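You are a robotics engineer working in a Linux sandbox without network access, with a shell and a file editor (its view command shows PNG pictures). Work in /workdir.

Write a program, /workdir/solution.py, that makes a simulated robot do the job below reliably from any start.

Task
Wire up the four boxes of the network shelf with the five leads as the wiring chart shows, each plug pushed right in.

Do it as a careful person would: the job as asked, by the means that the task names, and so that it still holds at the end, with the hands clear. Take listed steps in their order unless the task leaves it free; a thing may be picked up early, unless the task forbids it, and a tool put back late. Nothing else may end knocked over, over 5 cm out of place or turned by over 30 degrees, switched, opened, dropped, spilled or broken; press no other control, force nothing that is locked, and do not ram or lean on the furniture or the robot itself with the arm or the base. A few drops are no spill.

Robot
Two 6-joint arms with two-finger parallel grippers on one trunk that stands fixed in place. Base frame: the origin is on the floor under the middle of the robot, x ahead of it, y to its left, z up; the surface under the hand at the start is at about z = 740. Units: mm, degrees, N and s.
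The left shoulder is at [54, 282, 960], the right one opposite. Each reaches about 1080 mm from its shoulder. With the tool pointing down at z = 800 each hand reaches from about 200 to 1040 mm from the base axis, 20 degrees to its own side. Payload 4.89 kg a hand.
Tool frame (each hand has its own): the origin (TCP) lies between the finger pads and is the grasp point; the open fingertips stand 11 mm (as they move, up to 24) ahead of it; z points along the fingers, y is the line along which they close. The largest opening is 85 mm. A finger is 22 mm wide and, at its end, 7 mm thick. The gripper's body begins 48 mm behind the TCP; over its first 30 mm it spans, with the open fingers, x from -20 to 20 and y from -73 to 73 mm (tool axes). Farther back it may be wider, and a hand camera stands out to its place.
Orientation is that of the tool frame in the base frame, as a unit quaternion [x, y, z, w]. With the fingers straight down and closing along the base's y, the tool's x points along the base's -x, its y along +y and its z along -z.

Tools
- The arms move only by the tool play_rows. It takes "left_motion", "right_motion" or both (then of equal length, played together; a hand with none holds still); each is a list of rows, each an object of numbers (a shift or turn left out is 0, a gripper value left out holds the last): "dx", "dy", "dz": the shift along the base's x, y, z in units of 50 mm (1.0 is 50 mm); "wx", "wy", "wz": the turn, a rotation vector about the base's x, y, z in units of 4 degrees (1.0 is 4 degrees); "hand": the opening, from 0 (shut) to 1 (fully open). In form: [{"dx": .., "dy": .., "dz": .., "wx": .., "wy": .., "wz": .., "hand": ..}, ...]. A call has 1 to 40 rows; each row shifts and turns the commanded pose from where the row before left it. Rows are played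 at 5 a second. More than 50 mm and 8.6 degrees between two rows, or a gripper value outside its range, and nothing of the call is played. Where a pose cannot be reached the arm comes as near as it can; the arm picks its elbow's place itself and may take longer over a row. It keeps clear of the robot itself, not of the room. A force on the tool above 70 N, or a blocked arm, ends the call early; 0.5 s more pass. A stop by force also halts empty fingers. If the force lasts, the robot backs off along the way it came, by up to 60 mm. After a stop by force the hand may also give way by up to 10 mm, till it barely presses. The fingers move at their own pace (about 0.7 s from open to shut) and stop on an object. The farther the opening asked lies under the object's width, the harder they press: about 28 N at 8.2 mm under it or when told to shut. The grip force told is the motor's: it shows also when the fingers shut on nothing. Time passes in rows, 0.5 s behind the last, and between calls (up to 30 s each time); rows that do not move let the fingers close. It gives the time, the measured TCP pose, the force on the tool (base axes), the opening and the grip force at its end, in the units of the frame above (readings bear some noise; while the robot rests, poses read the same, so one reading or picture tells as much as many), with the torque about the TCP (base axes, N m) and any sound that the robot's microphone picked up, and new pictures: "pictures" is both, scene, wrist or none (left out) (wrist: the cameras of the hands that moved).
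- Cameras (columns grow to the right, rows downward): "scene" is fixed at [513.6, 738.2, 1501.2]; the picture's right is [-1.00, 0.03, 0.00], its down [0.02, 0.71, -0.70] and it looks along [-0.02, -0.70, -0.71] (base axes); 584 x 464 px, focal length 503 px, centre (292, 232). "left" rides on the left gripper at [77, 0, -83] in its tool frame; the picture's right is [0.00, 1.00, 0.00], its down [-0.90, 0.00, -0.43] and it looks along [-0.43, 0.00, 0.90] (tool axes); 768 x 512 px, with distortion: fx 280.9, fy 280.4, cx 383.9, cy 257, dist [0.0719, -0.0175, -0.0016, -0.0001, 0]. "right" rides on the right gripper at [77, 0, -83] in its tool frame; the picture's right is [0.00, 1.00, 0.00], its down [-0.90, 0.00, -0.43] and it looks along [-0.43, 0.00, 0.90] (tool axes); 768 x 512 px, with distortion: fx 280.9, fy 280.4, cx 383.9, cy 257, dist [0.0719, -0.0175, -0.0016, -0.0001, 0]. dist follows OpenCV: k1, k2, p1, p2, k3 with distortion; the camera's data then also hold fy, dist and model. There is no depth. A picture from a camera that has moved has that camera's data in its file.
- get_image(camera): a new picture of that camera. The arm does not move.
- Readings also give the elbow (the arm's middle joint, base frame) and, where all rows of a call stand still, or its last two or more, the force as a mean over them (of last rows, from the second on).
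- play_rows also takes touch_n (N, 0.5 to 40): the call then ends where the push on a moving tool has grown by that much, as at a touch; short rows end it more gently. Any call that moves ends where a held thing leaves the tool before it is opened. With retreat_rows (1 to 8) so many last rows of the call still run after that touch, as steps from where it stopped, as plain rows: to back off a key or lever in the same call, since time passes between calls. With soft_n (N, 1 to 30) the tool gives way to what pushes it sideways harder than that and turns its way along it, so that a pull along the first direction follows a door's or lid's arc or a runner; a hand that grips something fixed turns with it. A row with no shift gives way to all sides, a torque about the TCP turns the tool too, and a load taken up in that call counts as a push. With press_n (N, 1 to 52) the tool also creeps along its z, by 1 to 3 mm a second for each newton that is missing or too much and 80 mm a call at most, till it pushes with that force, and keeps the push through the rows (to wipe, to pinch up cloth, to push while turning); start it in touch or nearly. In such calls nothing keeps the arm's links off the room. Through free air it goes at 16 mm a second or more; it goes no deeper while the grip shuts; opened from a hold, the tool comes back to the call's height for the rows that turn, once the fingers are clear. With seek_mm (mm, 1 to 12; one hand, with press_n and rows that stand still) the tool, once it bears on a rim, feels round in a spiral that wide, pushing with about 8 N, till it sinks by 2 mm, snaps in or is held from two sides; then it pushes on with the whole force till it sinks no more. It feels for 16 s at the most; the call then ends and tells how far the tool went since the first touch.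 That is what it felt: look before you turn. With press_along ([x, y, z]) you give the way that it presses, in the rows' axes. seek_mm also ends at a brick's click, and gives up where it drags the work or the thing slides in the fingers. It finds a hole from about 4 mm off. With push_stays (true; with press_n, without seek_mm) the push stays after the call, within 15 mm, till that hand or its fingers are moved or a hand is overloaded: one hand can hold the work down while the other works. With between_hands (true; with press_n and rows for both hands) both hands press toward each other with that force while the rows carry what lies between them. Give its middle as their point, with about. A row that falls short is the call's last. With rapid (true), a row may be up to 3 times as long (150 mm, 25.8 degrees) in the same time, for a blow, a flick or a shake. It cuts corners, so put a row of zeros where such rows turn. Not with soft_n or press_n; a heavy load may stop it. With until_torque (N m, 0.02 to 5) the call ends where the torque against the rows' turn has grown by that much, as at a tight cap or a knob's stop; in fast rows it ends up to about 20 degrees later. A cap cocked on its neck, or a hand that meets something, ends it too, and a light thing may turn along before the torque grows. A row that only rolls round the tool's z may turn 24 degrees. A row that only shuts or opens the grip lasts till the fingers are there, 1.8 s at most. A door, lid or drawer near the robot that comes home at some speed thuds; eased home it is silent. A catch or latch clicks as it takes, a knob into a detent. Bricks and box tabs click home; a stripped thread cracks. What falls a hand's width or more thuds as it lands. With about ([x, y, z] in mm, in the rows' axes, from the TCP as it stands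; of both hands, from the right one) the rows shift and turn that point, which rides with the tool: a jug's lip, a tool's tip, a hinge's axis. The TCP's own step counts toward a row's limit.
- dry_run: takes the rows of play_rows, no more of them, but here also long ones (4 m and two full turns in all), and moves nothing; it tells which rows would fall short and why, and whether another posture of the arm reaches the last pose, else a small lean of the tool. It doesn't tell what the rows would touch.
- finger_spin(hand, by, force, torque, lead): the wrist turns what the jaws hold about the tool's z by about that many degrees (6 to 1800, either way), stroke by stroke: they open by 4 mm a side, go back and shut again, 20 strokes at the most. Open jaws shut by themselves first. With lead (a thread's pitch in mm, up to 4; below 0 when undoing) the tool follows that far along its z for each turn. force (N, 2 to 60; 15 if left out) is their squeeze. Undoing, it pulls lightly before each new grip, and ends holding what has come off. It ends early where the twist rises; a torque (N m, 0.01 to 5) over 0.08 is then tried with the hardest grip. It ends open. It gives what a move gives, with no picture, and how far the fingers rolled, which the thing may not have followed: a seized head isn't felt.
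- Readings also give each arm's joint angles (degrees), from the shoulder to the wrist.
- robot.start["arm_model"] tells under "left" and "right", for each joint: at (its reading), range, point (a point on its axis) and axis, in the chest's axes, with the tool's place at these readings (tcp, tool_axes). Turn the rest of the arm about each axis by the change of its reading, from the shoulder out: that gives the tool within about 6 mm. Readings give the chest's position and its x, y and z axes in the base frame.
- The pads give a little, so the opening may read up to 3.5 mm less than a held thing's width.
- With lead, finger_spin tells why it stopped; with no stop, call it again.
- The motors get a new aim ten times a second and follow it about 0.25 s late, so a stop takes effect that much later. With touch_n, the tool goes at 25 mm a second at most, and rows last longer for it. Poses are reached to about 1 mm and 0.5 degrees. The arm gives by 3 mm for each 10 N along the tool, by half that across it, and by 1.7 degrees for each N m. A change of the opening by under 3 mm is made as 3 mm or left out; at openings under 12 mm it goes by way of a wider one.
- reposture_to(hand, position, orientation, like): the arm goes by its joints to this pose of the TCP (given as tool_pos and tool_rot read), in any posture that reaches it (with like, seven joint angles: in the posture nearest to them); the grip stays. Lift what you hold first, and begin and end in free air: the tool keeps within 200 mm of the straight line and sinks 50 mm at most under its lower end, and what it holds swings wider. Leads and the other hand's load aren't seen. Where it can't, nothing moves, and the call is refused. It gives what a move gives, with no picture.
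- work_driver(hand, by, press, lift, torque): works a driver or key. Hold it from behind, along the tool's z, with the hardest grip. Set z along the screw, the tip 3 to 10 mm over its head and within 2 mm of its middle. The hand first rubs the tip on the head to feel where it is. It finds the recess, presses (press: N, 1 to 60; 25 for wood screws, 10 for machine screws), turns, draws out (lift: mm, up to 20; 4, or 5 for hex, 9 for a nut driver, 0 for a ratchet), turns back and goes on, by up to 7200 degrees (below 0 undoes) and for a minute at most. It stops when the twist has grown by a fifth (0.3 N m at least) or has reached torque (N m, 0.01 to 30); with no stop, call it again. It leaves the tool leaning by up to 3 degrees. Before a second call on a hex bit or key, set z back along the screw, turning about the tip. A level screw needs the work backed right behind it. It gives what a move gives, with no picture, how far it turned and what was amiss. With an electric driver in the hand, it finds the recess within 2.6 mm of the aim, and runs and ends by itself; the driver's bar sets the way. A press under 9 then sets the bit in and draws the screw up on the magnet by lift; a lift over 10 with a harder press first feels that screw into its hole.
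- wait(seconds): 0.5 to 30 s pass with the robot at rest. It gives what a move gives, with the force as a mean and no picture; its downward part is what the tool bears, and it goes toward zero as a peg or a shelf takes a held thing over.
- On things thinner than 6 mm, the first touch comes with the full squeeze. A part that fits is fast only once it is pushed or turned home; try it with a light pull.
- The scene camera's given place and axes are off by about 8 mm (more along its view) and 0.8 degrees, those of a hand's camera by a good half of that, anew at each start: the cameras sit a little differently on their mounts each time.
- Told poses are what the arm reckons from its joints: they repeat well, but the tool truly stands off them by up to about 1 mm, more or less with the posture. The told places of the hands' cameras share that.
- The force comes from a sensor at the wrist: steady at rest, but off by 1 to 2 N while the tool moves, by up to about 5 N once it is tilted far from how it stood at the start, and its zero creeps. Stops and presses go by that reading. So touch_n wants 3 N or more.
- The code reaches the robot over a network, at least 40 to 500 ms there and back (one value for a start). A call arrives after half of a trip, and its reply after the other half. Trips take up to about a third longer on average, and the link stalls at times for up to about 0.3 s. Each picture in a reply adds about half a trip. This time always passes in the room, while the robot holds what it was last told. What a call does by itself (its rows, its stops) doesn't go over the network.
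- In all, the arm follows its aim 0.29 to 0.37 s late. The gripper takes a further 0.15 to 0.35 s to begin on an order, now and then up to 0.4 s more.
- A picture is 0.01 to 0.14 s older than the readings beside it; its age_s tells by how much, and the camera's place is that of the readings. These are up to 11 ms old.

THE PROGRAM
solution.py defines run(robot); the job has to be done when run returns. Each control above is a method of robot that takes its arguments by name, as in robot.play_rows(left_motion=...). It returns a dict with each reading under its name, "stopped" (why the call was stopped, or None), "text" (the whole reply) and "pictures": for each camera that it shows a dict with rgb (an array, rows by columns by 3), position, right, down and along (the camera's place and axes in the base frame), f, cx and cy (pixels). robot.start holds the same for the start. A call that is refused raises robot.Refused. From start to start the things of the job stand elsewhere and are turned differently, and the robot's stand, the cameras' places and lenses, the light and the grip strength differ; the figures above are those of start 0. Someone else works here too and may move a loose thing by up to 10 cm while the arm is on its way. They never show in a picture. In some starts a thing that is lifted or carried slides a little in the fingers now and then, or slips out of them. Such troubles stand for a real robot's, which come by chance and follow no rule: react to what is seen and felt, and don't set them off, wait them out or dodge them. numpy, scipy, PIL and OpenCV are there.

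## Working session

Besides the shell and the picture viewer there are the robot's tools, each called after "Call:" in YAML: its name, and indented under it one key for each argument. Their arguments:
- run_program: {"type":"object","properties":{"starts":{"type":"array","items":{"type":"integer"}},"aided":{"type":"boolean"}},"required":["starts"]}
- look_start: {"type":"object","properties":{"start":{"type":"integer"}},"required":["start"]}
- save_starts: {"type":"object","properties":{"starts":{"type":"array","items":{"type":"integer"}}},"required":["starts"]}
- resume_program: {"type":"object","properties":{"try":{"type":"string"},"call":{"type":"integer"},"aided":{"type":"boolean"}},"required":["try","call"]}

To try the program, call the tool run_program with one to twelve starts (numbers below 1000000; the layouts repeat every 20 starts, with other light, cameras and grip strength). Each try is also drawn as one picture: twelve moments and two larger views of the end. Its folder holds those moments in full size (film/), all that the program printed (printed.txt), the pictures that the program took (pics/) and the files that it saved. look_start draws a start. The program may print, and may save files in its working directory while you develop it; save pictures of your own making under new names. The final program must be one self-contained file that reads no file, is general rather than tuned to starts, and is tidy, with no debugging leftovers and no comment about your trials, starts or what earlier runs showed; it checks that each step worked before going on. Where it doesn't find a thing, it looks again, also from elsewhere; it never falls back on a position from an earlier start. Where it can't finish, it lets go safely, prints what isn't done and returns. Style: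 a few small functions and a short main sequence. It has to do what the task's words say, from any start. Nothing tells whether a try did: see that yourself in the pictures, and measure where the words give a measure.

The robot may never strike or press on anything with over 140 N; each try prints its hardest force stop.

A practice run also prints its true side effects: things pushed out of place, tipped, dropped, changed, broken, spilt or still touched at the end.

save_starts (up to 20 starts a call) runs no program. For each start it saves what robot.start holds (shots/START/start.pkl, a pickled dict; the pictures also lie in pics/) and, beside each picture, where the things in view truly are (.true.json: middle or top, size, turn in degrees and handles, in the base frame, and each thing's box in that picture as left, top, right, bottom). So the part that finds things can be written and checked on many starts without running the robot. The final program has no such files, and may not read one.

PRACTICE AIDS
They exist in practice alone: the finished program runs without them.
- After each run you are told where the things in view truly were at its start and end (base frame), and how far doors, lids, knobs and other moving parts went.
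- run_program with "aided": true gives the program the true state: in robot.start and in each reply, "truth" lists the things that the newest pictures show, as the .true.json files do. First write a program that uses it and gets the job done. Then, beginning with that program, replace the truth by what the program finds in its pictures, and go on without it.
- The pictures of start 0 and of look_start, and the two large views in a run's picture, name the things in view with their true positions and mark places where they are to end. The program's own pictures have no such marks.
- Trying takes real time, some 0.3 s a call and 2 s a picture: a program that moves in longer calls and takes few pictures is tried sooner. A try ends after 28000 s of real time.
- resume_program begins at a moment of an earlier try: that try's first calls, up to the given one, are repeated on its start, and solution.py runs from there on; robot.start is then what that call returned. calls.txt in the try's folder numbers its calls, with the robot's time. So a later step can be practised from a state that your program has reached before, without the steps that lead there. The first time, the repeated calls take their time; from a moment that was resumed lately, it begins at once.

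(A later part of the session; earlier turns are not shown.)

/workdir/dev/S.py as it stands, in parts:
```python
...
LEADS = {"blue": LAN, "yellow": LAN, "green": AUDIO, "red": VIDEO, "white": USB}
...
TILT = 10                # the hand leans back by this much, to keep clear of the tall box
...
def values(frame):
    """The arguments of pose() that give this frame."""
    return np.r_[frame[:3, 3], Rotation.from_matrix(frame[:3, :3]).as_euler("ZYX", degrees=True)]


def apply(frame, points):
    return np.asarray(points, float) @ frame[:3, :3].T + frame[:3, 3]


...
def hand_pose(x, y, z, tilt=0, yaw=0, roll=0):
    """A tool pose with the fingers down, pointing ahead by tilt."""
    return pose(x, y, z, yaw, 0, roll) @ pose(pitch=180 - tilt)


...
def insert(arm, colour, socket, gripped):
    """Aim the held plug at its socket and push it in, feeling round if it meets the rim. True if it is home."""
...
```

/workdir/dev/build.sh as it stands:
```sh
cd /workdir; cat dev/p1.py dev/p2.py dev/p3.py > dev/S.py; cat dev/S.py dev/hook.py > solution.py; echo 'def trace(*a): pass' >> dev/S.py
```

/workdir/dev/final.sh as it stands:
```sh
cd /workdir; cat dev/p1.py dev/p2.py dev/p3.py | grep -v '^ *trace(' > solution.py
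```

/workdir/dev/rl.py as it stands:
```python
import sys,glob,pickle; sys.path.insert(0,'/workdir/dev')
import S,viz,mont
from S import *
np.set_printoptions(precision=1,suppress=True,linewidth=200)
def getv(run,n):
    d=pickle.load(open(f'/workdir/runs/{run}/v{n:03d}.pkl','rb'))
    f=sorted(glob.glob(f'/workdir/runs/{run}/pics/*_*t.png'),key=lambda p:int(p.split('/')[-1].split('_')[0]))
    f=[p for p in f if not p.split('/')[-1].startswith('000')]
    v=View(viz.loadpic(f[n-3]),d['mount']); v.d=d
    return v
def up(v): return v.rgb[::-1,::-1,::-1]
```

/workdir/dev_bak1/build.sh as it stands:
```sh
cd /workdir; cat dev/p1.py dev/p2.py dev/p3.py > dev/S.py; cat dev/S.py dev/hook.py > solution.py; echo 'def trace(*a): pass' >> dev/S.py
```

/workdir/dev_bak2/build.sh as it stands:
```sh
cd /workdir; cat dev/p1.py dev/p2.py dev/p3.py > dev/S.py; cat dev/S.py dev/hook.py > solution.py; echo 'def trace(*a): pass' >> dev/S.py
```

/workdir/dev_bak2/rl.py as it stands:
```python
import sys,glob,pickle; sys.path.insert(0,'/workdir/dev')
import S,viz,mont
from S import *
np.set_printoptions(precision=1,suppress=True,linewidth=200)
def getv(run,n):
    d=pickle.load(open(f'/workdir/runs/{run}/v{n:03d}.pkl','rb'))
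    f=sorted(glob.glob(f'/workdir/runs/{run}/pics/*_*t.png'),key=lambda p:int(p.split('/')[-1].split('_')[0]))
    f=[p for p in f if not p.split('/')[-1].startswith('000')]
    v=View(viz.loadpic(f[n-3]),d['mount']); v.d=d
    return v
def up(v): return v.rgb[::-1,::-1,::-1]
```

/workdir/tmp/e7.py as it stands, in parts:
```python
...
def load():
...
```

```bash
cd /workdir && sh dev/build.sh && sh dev/final.sh && cat > tmp/h1.py <<'E'
import sys; sys.path.insert(0,'/workdir/dev')
from rl import *
import re
rows=[]
for run in sorted(sum([glob.glob(f'runs/{a}*') for a in ('009','010','011','012','013','015','016','017','019')],[])):
    first=False; tries=0; col=None; prev=None
    for l in open(run+'/log.txt'):
        if 'JOB' in l: col=l.split('JOB')[1].split()[1]; k=0; dist=False
        if 'REDO' in l: col=None
        if ' close ' in l:
            v=[float(x) for x in re.findall(r'-?[\d.]+',l.split('close')[1])]
            if v: dist=abs(v[4])>0 or abs(v[5])>0
        m=re.search(r'p(\d+)\] +held \[(.*)\]',l)
        if m and col and not dist:
            k+=1
            est=[float(x) for x in m[2].split()]
            try: d=pickle.load(open(f'{run}/v{int(m[1]):03d}.pkl','rb'))
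            except Exception: continue
            if not d.get('truth'): continue
            t=d['truth']
            t=t if isinstance(t,list) else sum(t.values(),[])
            c=[apply(inv(d['tool']@inv(hand_pose(0,0,0,TILT))),x['middle']) for x in t if x['name'].startswith(col) and 'plug' in x['name']]
            if not c: continue
            c=min(c,key=norm); 
            if norm(c)>40: continue
            h=LEADS[col].height
            z0=-(1.3+24*np.cos(np.radians(10))+11*np.sin(np.radians(10))-h/2)
            rows.append((run[5:],int(m[1]),col,k,est,c[0]-(3.5-z0*np.tan(np.radians(10))),c[2]-z0,d['side']))
pickle.dump(rows,open('tmp/h1.pkl','wb'))
for side in ('left','right'):
    a=np.array([r[4]+[r[5],r[6]] for r in rows if r[3]==1 and abs(r[4][2])<3 and r[7]==side]); print(side,len(a),a.mean(0),a.std(0))
for r in rows:
    if (r[3]==1 and (r[4][2]<=-3.5 or r[4][2]>=6 or abs(r[6])>2)) or (r[0]=='019_start38' and r[2]=='red' and r[3]>1): print(r[0],r[1],r[2],r[3],r[4],'true dx,dz %.1f %.1f'%r[5:7],r[7])
E
python tmp/h1.py
```

```text
Traceback (most recent call last):
  File "/workdir/tmp/h1.py", line 22, in <module>
    c=[apply(inv(d['tool']@inv(hand_pose(0,0,0,TILT))),x['middle']) for x in t if x['name'].startswith(col) and 'plug' in x['name']]
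                                                       ~^^^^^^^^^^
KeyError: 'middle'
```

```bash
cd /workdir && cmp solution.py sol_final1.py && echo same && wc -l solution.py && ls runs | tail -30 && grep -n "trace\|open(\|truth\|pickle\|start 0\|imwrite" solution.py | head
```

```text
same
981 solution.py
014_start25
014_start26
014_start27
014_start28
014_start29
015_start1
015_start2
015_start3
015_start4
016_start5
016_start6
016_start7
017_start11
017_start12
017_start13
017_start14
017_start8
017_start9
018_start30
018_start31
018_start32
018_start33
018_start34
018_start35
018_start36
018_start37
018_start38
018_start39
019_start37
019_start38
```

```bash
cd /workdir && sed -n 1,520p solution.py
```

```text
"""Wire up the four boxes of the network shelf with the five leads, as the wiring chart shows.

Poses are 4 x 4 matrices, in mm and degrees. The shelf frame lies in the middle of the boxes'
fronts at the height of the sockets: x into the boxes, y to the left, z up. A plug's frame lies
in the middle of its body: x toward its nose, y across its wide side.
"""
from collections import Counter, namedtuple
from functools import lru_cache
from itertools import product

import cv2
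import numpy as np
from numpy.linalg import inv, norm
from scipy.ndimage import gaussian_filter1d
from scipy.optimize import least_squares
from scipy.spatial.transform import Rotation

# The plugs: the body's width and height, the nose's length and cross-section, the size of the socket's rim.
Kind = namedtuple("Kind", "width height nose nose_size rim")
LAN = Kind(15, 13, 12, (12, 8), (14.2, 10.2))
USB = Kind(16, 9, 8, (12, 4.5), (14.5, 6.6))
VIDEO = Kind(20, 11, 8, (14, 4.5), (16.4, 6.6))
AUDIO = Kind(11, 11, 13, (3.5, 3.5), (5.6, 5.6))
LEADS = {"blue": LAN, "yellow": LAN, "green": AUDIO, "red": VIDEO, "white": USB}
HALF_BODY = 14   # half the length of a plug's body
SLEEVE = 11      # length of the sleeve between the body and the cord

# The shelf. For a socket, y is its place in the shelf frame and chart_x that of its symbol in the chart.
Socket = namedtuple("Socket", "name kind y chart_x")
SOCKETS = [
    Socket("DRIVE BOX USB", USB, 282, 0.3), Socket("DRIVE BOX LAN", LAN, 243, 25.5),
    Socket("NETWORK SWITCH 1", LAN, 183, 64), Socket("NETWORK SWITCH 2", LAN, 149, 86),
    Socket("NETWORK SWITCH 3", LAN, 115, 108), Socket("NETWORK SWITCH 4", LAN, 81, 129.8),
    Socket("MINI PC LAN", LAN, 24, 166.6), Socket("MINI PC AUDIO", AUDIO, -11, 189.3),
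    Socket("MINI PC VIDEO", VIDEO, -46, 212), Socket("MINI PC USB", USB, -82, 235),
    Socket("DESK SWITCH USB A", USB, -137, 270.7), Socket("DESK SWITCH VIDEO A", VIDEO, -173, 293.7),
    Socket("DESK SWITCH AUDIO", AUDIO, -209, 317), Socket("DESK SWITCH USB B", USB, -244, 339.8),
    Socket("DESK SWITCH VIDEO B", VIDEO, -280, 363),
]
BOXES = {"blue": (57, 207), "red": (-303, -113)}     # the coloured boxes, from y to y
STRETCHES = ((50, 400), (-110, 50), (-400, -110))    # the parts of the shelf that one look inspects
MAT = -36.4                                          # height of the mat in the shelf frame
TABLE_Z, BOARD = 740, 8                              # the table's height and the mat's above it

# The chart's drawing: the boxes' panels, and the colours of its lines against the paper.
PANELS = {"black": (-15.5, 42.5), "blue": (48.7, 146), "grey": (152, 249.5), "red": (255.5, 379.5)}
PANEL_TOP, PANEL_BOTTOM = -47, 9.7
INKS = {"blue": (0.3, 0.42, 0.85), "yellow": (1.05, 0.98, 0.45), "green": (0.35, 0.7, 0.36),
        "red": (0.82, 0.26, 0.28), "white": (1.2, 1.2, 1.3)}

# The hand.
CAMERA_AT = np.array([77, 0, -83])
FINGER_REACH, FINGER_HALF = 24, 11   # a fingertip's reach ahead of the TCP, and half its width
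STIFFNESS = 2.8                      # N for each mm that the arm gives when it pushes a plug

# The way of working.
SAFE_Z = TABLE_Z + 150   # above this the fingers clear every box
TILT = 10                # the hand leans back by this much, to keep clear of the tall box
PADS_AT = -3.5           # where the fingers take a plug, along its axis
FINE_GAP = 0.7           # a plug that stands out by more is not right in
LOOSE_GAP = 2            # a plug that stands out by more merely hangs in its socket
MAX_ROUNDS = 36


class GiveUp(Exception):
    """The job cannot be carried on."""


# ---------------------------------------------------------------- geometry

def pose(x=0, y=0, z=0, yaw=0, pitch=0, roll=0):
    frame = np.eye(4)
    frame[:3, :3] = Rotation.from_euler("ZYX", [yaw, pitch, roll], degrees=True).as_matrix()
    frame[:3, 3] = x, y, z
    return frame


def values(frame):
    """The arguments of pose() that give this frame."""
    return np.r_[frame[:3, 3], Rotation.from_matrix(frame[:3, :3]).as_euler("ZYX", degrees=True)]


def apply(frame, points):
    return np.asarray(points, float) @ frame[:3, :3].T + frame[:3, 3]


def shifted(frame, x=0, y=0, z=0):
    return pose(x, y, z) @ frame


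def hand_pose(x, y, z, tilt=0, yaw=0, roll=0):
    """A tool pose with the fingers down, pointing ahead by tilt."""
    return pose(x, y, z, yaw, 0, roll) @ pose(pitch=180 - tilt)


def eye_pose(x, y, z, tilt=0, yaw=0, roll=0):
    """The tool pose that brings the hand's camera to this point."""
    return hand_pose(x, y, z, tilt, yaw, roll) @ pose(*-CAMERA_AT)


def grid(xs, ys):
    return np.stack(np.meshgrid(xs, ys), -1).astype(float)


def level_grid(xs, ys, z):
    points = grid(xs, ys)
    return np.dstack([points, np.full(points.shape[:2], z)])


# ---------------------------------------------------------------- pictures

class View:
    """A picture with its camera; mount is the camera's error on the hand (shift and turn)."""

    def __init__(self, picture, mount=np.zeros(6)):
        self.picture = picture
        self.rgb = picture["rgb"]
        told = np.array([picture["right"], picture["down"], picture["along"]], float)
        self.position = picture["position"] + mount[:3] @ told
        self.axes = Rotation.from_rotvec(mount[3:], degrees=True).as_matrix() @ told
        # OpenCV counts pixels from their middles.
        self.matrix = np.array([[picture["f"], 0, picture["cx"] - 0.5],
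                                [0, picture.get("fy", picture["f"]), picture["cy"] - 0.5], [0, 0, 1]])
        self.dist = np.array(picture.get("dist", np.zeros(5)), float)

    def project(self, points):
        """Pixels of base-frame points; those far out of the field land outside the picture."""
        local = (np.asarray(points, float) - self.position) @ self.axes.T
        depth = np.maximum(local[..., 2], np.hypot(local[..., 0], local[..., 1]) / 1.9 + 1e-6)
        x, y = local[..., 0] / depth, local[..., 1] / depth
        k1, k2, p1, p2, k3 = self.dist
        r2 = x * x + y * y
        gain = 1 + r2 * (k1 + r2 * (k2 + r2 * k3))
        bent = np.stack([x * gain + 2 * p1 * x * y + p2 * (r2 + 2 * x * x),
                         y * gain + 2 * p2 * x * y + p1 * (r2 + 2 * y * y)], -1)
        return bent * self.matrix.diagonal()[:2] + self.matrix[:2, 2]

    def flatten(self, pixels):
        """Pixels freed of the lens, as points on the plane one unit before the camera."""
        return cv2.undistortPoints(np.reshape(pixels, (-1, 1, 2)).astype(float), self.matrix, self.dist)[:, 0]

    def rays(self, pixels):
        flat = self.flatten(pixels)
        return np.c_[flat, np.ones(len(flat))] @ self.axes

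    def sees(self, points, margin=0):
        pixels = self.project(points)
        return np.all((pixels > margin) & (pixels < np.array(self.rgb.shape[1::-1]) - margin), -1)

    def sample(self, image, points, how=cv2.INTER_LINEAR):
        """The values of an image of this view at a 2-D grid of base-frame points."""
        return cv2.remap(image, self.project(points).astype(np.float32), None, how)


def ramp(value, low, high):
    return np.clip((value - low) / (high - low), 0, 1).astype(np.float32)


def tints(rgb):
    """How much each pixel leans to each lead's colour."""
    r, g, b = np.moveaxis(rgb.astype(np.float32), -1, 0)
    return {"red": r - np.maximum(g, b), "green": g - np.maximum(r, b), "blue": b - np.maximum(r, g),
            "yellow": np.minimum(r, g) - b, "white": np.minimum(np.minimum(r, g), b)}


def colour_maps(rgb, grey=(40, 40, 40)):
    """How surely each pixel has each lead's colour; grey is the look of a neutral background."""
    rgb = rgb / np.asarray(grey)
    tint, top = tints(rgb), rgb.max(-1)
    maps = {colour: ramp(tint[colour] / (top + 0.4), low, low + 0.18)
            for colour, low in (("red", 0.28), ("green", 0.10), ("blue", 0.12), ("yellow", 0.28))}
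    return dict(maps, white=ramp(tint["white"], 1.5, 2.3) * ramp(tint["white"] / (top + 0.02), 0.6, 0.75))


def peak(scores):
    """The best score and its place (column, row), to a fraction of a pixel; 0 at the border."""
    _, best, _, (col, row) = cv2.minMaxLoc(scores)
    if not (0 < col < scores.shape[1] - 1 and 0 < row < scores.shape[0] - 1):
        return 0.0, np.array([col, row], float)
    near = np.array([scores[row, col - 1:col + 2], scores[row - 1:row + 2, col]])
    return best, [col, row] + 0.5 * (near[:, 0] - near[:, 2]) / (near @ [1, -2, 1] - 1e-9)


# ---------------------------------------------------------------- the shelf

def rough_shelf(view):
    """The shelf's pose to a centimetre, from the feet of its blue and its red box; None if not in view."""
    cell, height = 4, TABLE_Z + BOARD
    xs, ys = np.arange(300, 1100, cell), np.arange(-700, 700, cell)
    maps = colour_maps(view.rgb)
    local = level_grid(np.arange(-120, 121, cell), np.arange(-360, 361, cell), 0)
    best, found = 0.45, None
    for yaw in range(-20, 21, 2):
        x, y, _ = np.moveaxis(apply(pose(yaw=-yaw), local), -1, 0)
        score = 0
        for colour, (low, high) in BOXES.items():
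            inside = (x > 8) & (x < 28) & (y > low) & (y < high)
            around = (x > -22) & (x < 28) & (y > low - 25) & (y < high + 25) & ~inside
            kernel = (inside / inside.sum() - around / around.sum()).astype(np.float32)
            seen = view.sample(maps[colour], level_grid(xs, ys, height))
            score = score + cv2.filter2D(seen, -1, kernel, borderType=cv2.BORDER_CONSTANT) / 2
        _, value, _, (col, row) = cv2.minMaxLoc(score)
        if value > best:
            best, found = value, pose(xs[col], ys[row], height - MAT, yaw)
    return found


def edges(image, scale):
    return cv2.GaussianBlur(image, (0, 0), 0.35 * scale) - cv2.GaussianBlur(image, (0, 0), scale)


def rim_pattern(kind, scale):
    """How the light rim round a dark socket looks, at scale pixels a mm."""
    half = np.array(kind.rim) / 2
    spots = grid(*[np.arange(-round((h + 2.5) * scale), round((h + 2.5) * scale) + 1) / scale for h in half])
    outside = norm(spots, axis=-1) - half[0] if kind == AUDIO else (abs(spots) - half).max(-1)
    return edges((np.exp(-outside ** 2 / 0.32) - 0.3 * ramp(-outside, -0.5, 0.5)).astype(np.float32), scale)


def rim_scores(view, shelf, socket, reach, scale):
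    """How well a socket's rim matches at each shift along y and z, up to reach mm either way."""
    pattern = rim_pattern(socket.kind, scale)
    spots = grid(*[np.arange(-(n // 2) - reach * scale, n // 2 + reach * scale + 1) / scale
                   for n in pattern.shape[::-1]])
    points = apply(shelf, np.dstack([np.zeros(spots.shape[:2]), spots + [socket.y, 0]]))
    patch = cv2.cvtColor(view.sample(view.rgb, points, cv2.INTER_CUBIC), cv2.COLOR_RGB2GRAY)
    return cv2.matchTemplate(edges(np.log(patch.astype(np.float32) + 15), scale), pattern, cv2.TM_CCOEFF_NORMED)


def match_row(view, shelf, reach):
    """Shift the shelf in the plane of its front so that its sockets match; gives score and pose."""
    scale = 2
    seen = [s for s in SOCKETS if view.sees(apply(shelf, [0, s.y, 0]), 25)]
    if not seen:
        return 0.0, shelf
    score, place = peak(sum(np.maximum(rim_scores(view, shelf, s, reach, scale), 0) ** 2 for s in seen))
    return score, shelf @ pose(0, *(place / scale - reach))


def search_row(view, shelf):
    """Turn a rough pose of the shelf into one that matches its sockets in this view."""
    middle = apply(inv(shelf), view.position)[1]
    for depths, yaws, reach in ((range(-24, 25, 6), range(-6, 7, 3), 24), (range(-4, 5, 2), (-1.5, 0, 1.5), 6)):
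        shelf = max((match_row(view, shelf @ pose(depth, middle, 0, yaw) @ pose(y=-middle), reach)
                     for depth in depths for yaw in yaws), key=lambda match: match[0])[1]
    return shelf


def find_sockets(view, shelf, reach):
    """The free sockets that show clearly, each with the pixel of its middle."""
    scale, found = 4, []
    shelf = match_row(view, shelf, reach)[1]
    for socket in SOCKETS:
        if view.sees(apply(shelf, [0, socket.y, 0]), 25):
            score, place = peak(rim_scores(view, shelf, socket, 2, scale))
            if score > 0.55:
                found.append((socket, view.project(apply(shelf, [0, *(place / scale - 2 + [socket.y, 0])]))))
    return found


def fit_shelf(pictures, shelf, mount, leeway):
    """Fit the shelf's pose and the camera's mount to the sockets in the pictures.

    leeway tells how far x, y, z, yaw and the mount's six values are expected to be off.
    Gives the pose, the mount, and for each picture the number of sockets that agree with them.
    """
    start, leeway = np.r_[values(shelf)[:4], mount], np.array(leeway, float)
    fitted = start
    for reach in (12, 4):
        marks = [find_sockets(View(p, fitted[4:]), pose(*fitted[:4]), reach) for p in pictures]

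        def misses(v):
            views = [View(p, v[4:]) for p in pictures]
            return [(view.project(apply(pose(*v[:4]), [[0, s.y, 0] for s, _ in found])) - [px for _, px in found])
                    if found else np.zeros((0, 2)) for view, found in zip(views, marks)]

        fitted = least_squares(lambda v: np.r_[np.concatenate(misses(v)).ravel(), 0.3 * (v - start) / leeway],
                               fitted, loss="soft_l1", f_scale=0.5, x_scale=np.minimum(leeway, 1)).x
    return pose(*fitted[:4]), fitted[4:], [int((norm(m, axis=1) < 1.2).sum()) for m in misses(fitted)]


# ---------------------------------------------------------------- the chart

def panel_corners(view, colour_map):
    """For each large patch of a colour, its corners in the chart's order, as flattened pixels."""
    solid = cv2.morphologyEx((colour_map > 0.3).astype(np.uint8), cv2.MORPH_CLOSE, np.ones((3, 3)))
    for outline in cv2.findContours(solid, cv2.RETR_EXTERNAL, cv2.CHAIN_APPROX_NONE)[0]:
        patch = cv2.drawContours(np.zeros_like(solid), [outline], 0, 1, -1)
        rows, cols = np.nonzero(cv2.morphologyEx(patch, cv2.MORPH_OPEN, np.ones((7, 7))))
        if len(rows) > 600:
            flat = view.flatten(np.c_[cols, rows])
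            # The hand's camera shows things upside down.
            yield flat[np.argmax(flat @ [[1, -1, -1, 1], [1, 1, -1, -1]], axis=0)]


def chart_patch(view, warp, xs, ys):
    """A part of the chart's drawing, seen squarely."""
    flat = cv2.perspectiveTransform(grid(xs, ys), warp)
    points = np.dstack([flat, np.ones(flat.shape[:2])]) @ view.axes + view.position
    return view.sample(view.rgb, points).astype(np.float32)


def chart_warps(view):
    """Ways to lay the chart's drawing over the picture so that its four dark panels match."""
    maps = colour_maps(view.rgb)
    xs, ys = np.arange(-30, 396, 0.5), np.arange(-56, 40, 0.5)
    cells = np.array([[0.5, 0, xs[0]], [0, 0.5, ys[0]], [0, 0, 1]])
    panels = np.outer((ys > PANEL_TOP) & (ys < PANEL_BOTTOM), sum((xs > a) & (xs < b) for a, b in PANELS.values()))
    drawn = np.array([[[a, PANEL_TOP], [b, PANEL_TOP], [b, PANEL_BOTTOM], [a, PANEL_BOTTOM]]
                      for a, b in (PANELS["blue"], PANELS["red"])]).reshape(-1, 2)
    for blue, red in product(panel_corners(view, maps["blue"]), panel_corners(view, maps["red"])):
        try:
            warp = cv2.findHomography(drawn, np.r_[blue, red])[0]
            light = cv2.morphologyEx(chart_patch(view, warp, xs, ys).mean(2), cv2.MORPH_OPEN, np.ones((9, 9)))
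            score, change = cv2.findTransformECC(np.float32(panels), -np.log(light + 60), np.eye(3, dtype=np.float32),
                                                 cv2.MOTION_HOMOGRAPHY, (3, 80, 1e-5), None, 9)
        except cv2.error:
            continue
        if score > 0.55:
            yield warp @ cells @ change @ inv(cells)


def read_chart(view):
    """Which colour of lead the chart draws to each socket; None unless the reading is clear."""
    for warp in chart_warps(view):
        stubs = {}
        for socket in SOCKETS:
            paper = chart_patch(view, warp, socket.chart_x + np.arange(-12, 12), np.arange(12, 50))
            stub = chart_patch(view, warp, socket.chart_x + np.arange(-3, 3.1, 0.5), np.arange(1, 15))
            stubs[socket] = stub / (np.median(paper, (0, 1)) + 1)
        wiring = {}
        for colour, ink in INKS.items():
            misses = {s: (norm(stubs[s] - ink, axis=2) ** 2).mean(0).min() ** 0.5 for s in SOCKETS}
            first, second, third = sorted(SOCKETS, key=misses.get)[:3]
            if misses[second] < 0.7 * misses[third] and first.kind == second.kind == LEADS[colour]:
                wiring[first] = wiring[second] = colour
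        if len(wiring) == 2 * len(LEADS):
            return wiring
    return None


# ---------------------------------------------------------------- the plugs

Plug = namedtuple("Plug", "colour pose match")
# How far each value of a guess at a plug's pose may be off.
FLAT, RAISED, IN_SOCKET = (8, 8, 0, 25, 0, 0), (8, 8, 8, 25, 25, 25), (8, 2, 0, 0, 0, 0)


def ring(x, width, height, is_round):
    if is_round:
        turn = np.arange(12) * np.pi / 6
        return np.c_[np.full(12, x), width / 2 * np.cos(turn), height / 2 * np.sin(turn)]
    return np.array([[x, a * (width / 2 - cut), b * (height / 2 - 0.7 + cut)]
                     for a in (1, -1) for b in (1, -1) for cut in (0, 0.7)])


def plug_parts(kind):
    """The corners of a plug's convex parts: body, sleeve, start of the cord and nose."""
    size, is_round, tail = (kind.width, kind.height), kind == AUDIO, -HALF_BODY - SLEEVE
    return [np.r_[ring(HALF_BODY - 0.2, *size, is_round), ring(0.2 - HALF_BODY, *size, is_round)],
            np.r_[ring(-HALF_BODY, 7.4, 7.4, True), ring(tail, 5.4, 5.4, True)],
            np.r_[ring(tail, 4, 4, True), ring(tail - 8, 4, 4, True)],
            np.r_[ring(HALF_BODY, *kind.nose_size, is_round), ring(HALF_BODY + kind.nose, *kind.nose_size, is_round)]]


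def outside(view, corners, pixels):
    """How far pixels lie outside the outline of a convex part (below 0 within it)."""
    hull = cv2.convexHull(view.project(corners).astype(np.float32), returnPoints=False)[:, 0]
    hull = view.project(corners[hull])
    sides = np.roll(hull, -1, 0) - hull
    normals = sides[:, ::-1] * [1, -1] / (norm(sides, axis=1, keepdims=True) + 1e-9)
    return (pixels @ normals.T - (hull * normals).sum(1)).max(1)


class Scene:
    """A view of the mat, sorted into the leads' colours."""

    def __init__(self, view, shelf):
        self.view, self.shelf = view, shelf
        points = apply(shelf, level_grid(np.arange(-220, -20, 4), np.arange(-330, 331, 4), MAT))
        shown = view.sees(points, 2) & (view.project(points)[..., 1] < view.picture["cy"])
        grey = np.median(view.sample(view.rgb, points)[shown], 0) if shown.any() else np.full(3, 50.0)
        self.maps = colour_maps(cv2.GaussianBlur(view.rgb.astype(np.float32), (0, 0), 0.5), np.maximum(grey, 10))
        self.unsure = {colour: np.zeros(view.rgb.shape[:2], bool) for colour in LEADS}
        rows, cols = view.rgb.shape[:2]
        eye = apply(inv(shelf), view.position)
        x, y, z = (view.rays(grid(np.arange(cols), np.arange(rows))) @ shelf[:3, :3]).T.reshape(3, rows, cols)
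        on_boxes = eye[0] + x * (MAT - eye[2]) / np.minimum(z, -1e-3) > -2
        along = eye[1] - eye[0] * y / np.maximum(x, 1e-3)
        # Two boxes have a lead's colour, and all bear white letters.
        for colour, (low, high) in dict(BOXES, white=(-400, 400)).items():
            self.unsure[colour] = on_boxes & (along > low - 25) & (along < high + 25)
            self.maps[colour][self.unsure[colour]] *= 0.4

    def patch(self, colour, frame, margin):
        """Pixels round a plug at this pose, their share of its colour, and the trust in each."""
        view, parts = self.view, plug_parts(LEADS[colour])
        corners = apply(frame, np.r_[parts[0], parts[1]])
        margin = margin * view.matrix[0, 0] / norm(frame[:3, 3] - view.position)
        spots = view.project(corners)
        low = np.maximum(spots.min(0) - margin, 0).astype(int)
        high = np.minimum(spots.max(0) + margin + 1, view.rgb.shape[1::-1]).astype(int)
        pixels = grid(np.arange(low[0], high[0]), np.arange(low[1], high[1])).reshape(-1, 2)
        pixels = pixels[outside(view, corners, pixels) < margin]
        if not len(pixels):
            return pixels, np.zeros(0), np.zeros(0)
        cols, rows = pixels.T.astype(int)
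        others = np.max([m[rows, cols] for c, m in self.maps.items() if c != colour], axis=0)
        own = self.maps[colour][rows, cols]
        trust = np.where(self.unsure[colour][rows, cols], 0, 1 - others * (1 - own))
        if colour == "white":   # the metal nose may shine white
            trust *= outside(view, apply(frame, parts[3]), pixels) > 1
        return pixels, own, trust

    def drawn(self, colour, frame, pixels):
        """How much of each pixel a plug at this pose would cover."""
        gaps = [outside(self.view, apply(frame, part), pixels) for part in plug_parts(LEADS[colour])[:3]]
        return np.clip(0.6 - np.min(gaps, axis=0) / 2, 0, 1)

    def match(self, colour, frame):
        """How well the picture shows a plug at this pose: the overlap of outlines, from 0 to 1."""
        pixels, own, trust = self.patch(colour, frame, 4)
        drawn = self.drawn(colour, frame, pixels)
        return trust @ np.minimum(own, drawn) / max(trust @ np.maximum(own, drawn), 0.3 * drawn.sum(), 1)

    def erase(self, colour, frame):
        """Take a plug that is accounted for out of its colour's map."""
        for part in plug_parts(LEADS[colour])[:3]:
            hull = cv2.convexHull(np.round(self.view.project(apply(frame, part))).astype(np.int32))
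            cv2.fillConvexPoly(self.maps[colour], hull, 0)
            cv2.polylines(self.maps[colour], [hull], True, 0, 3)

    def thickness(self, colour, points):
        """How much thicker than a cord this colour shows at a grid of shelf-frame points, 1 mm apart."""
        own, every = (cv2.GaussianBlur(self.view.sample(m, apply(self.shelf, points)), (0, 0), 4)
                      for m in (self.maps[colour], np.max(list(self.maps.values()), axis=0)))
        return cv2.GaussianBlur(own + 0.6 * (every - own), (0, 0), 2) * (own > 0.35)

    def free_spot(self, plug):
        """A pose on the mat near this plug's (both in the shelf frame) where no lead is in the way."""
        self.erase(plug.colour, self.shelf @ plug.pose)
        points = level_grid(np.arange(-200, -19, 2), np.arange(-330, 331, 2), MAT + LEADS[plug.colour].height / 2)
        leads = self.view.sample(np.max(list(self.maps.values()), axis=0), apply(self.shelf, points))
        cost = cv2.blur(leads, (31, 21)) + norm(points - plug.pose[:3, 3], axis=2) / 500
        cost[abs(points[..., 0] + 110) > 30] = np.inf
        return pose(*points.reshape(-1, 3)[np.argmin(cost)])


def match_plug(scenes, colour, frame):
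    return Plug(colour, frame, np.mean([scene.match(colour, frame) for scene in scenes]))


def fit_plug(scenes, colour, frame, leeway):
    """Fit a plug's outline to the scenes; leeway tells how far each value of pose() is expected to be off."""
    leeway = np.array(leeway, float)
    free = np.flatnonzero(leeway)
    nudges = np.diag([0.2, 0.2, 0.2, 0.7, 0.7, 0.7])[free]
    change = np.zeros(6)
    for margin in (7, 4):
        patches = [(scene, *scene.patch(colour, frame @ pose(*change), margin)) for scene in scenes]

        def misses(c):
            return np.concatenate([trust * (scene.drawn(colour, frame @ pose(*c), pixels) - own)
                                   for scene, pixels, own, trust in patches] + [2 * c[free] / leeway[free]])

        now = misses(change)
        for _ in range(8):
            slopes = np.array([misses(change + nudge) - now for nudge in nudges]).T
            step = -np.linalg.lstsq(slopes, now, rcond=None)[0] @ nudges
            trials = [(misses(change + gain * step), change + gain * step) for gain in (0.4, 1, 2.5)]
            miss, better = min(trials, key=lambda trial: norm(trial[0]))
            if norm(miss) > 0.999 * norm(now):
                break
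            now, change = miss, better
    return match_plug(scenes, colour, frame @ pose(*change))


def fit_near(scenes, colour, spot):
    """The plug at about this point of the shelf frame; with a single scene it is taken to lie flat."""
    pitches, rolls, leeway = ([0], [0], FLAT) if len(scenes) == 1 else ((-25, 0, 25, 50), (-55, 0, 55), RAISED)
    guesses = [match_plug(scenes, colour, scenes[0].shelf @ pose(*spot, *turn))
               for turn in product(range(0, 360, 20), pitches, rolls)]
    best = max(guesses, key=lambda plug: plug.match).pose
    fits = [fit_plug(scenes, colour, guess, leeway) for guess in (best, best @ pose(yaw=180))]
    return max(fits, key=lambda plug: plug.match)


def loose_plugs(scenes, colour, xs=np.arange(-300, -8), ys=np.arange(-440, 440)):
    """The plugs of a colour within these bounds of the shelf frame, the clearest first.

    With two scenes they are also found where they rest on other leads.
    """
    zs = MAT + LEADS[colour].height / 2 + np.arange(0, 50 if len(scenes) > 1 else 1, 4)
    levels = np.mean([[scene.thickness(colour, level_grid(xs, ys, z)) for z in zs] for scene in scenes], axis=0)
    thick, found = levels.max(0), []
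    spots = np.argwhere((thick == cv2.dilate(thick, np.ones((21, 21)))) & (thick > 0.5))
    for row, col in sorted(spots, key=lambda spot: -thick[tuple(spot)])[:5]:
        plug = fit_near(scenes, colour, (xs[col], ys[row], zs[np.argmax(levels[:, row, col])]))
        if plug.match > 0.6 and all(norm((plug.pose - other.pose)[:3, 3]) > 10 for other in found):
            found.append(plug)
    return sorted(found, key=lambda plug: -plug.match)


def edge_strength(view, image, points):
    """For each row of base-frame points, how steeply an image of this view brightens there, away from the robot."""
    return view.sample(gaussian_filter1d(image, 0.9, axis=0, order=1), points, cv2.INTER_CUBIC).mean(1, keepdims=True)


def rear_edge(kind):
    """The y and z of points on the upper rear edge of a plug's body, to both sides of the sleeve."""
    ys = np.outer([1, -1], np.linspace(4.2, max(kind.width / 2 - 1, 5.2), 4)).ravel()
    return ys, np.sqrt(kind.width ** 2 / 4 - ys ** 2) if kind == AUDIO else kind.height / 2 - 0.3


def find_gap(view, colour, home):
    """How far a plug stands out from this pose in its socket, in a view from above."""
    gaps = np.arange(-3, 12, 0.1)[:, None]
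    points = np.dstack(np.broadcast_arrays(-HALF_BODY - gaps, *rear_edge(LEADS[colour])))
    return gaps.flat[np.argmax(edge_strength(view, tints(view.rgb)[colour], apply(home, points)))]
```

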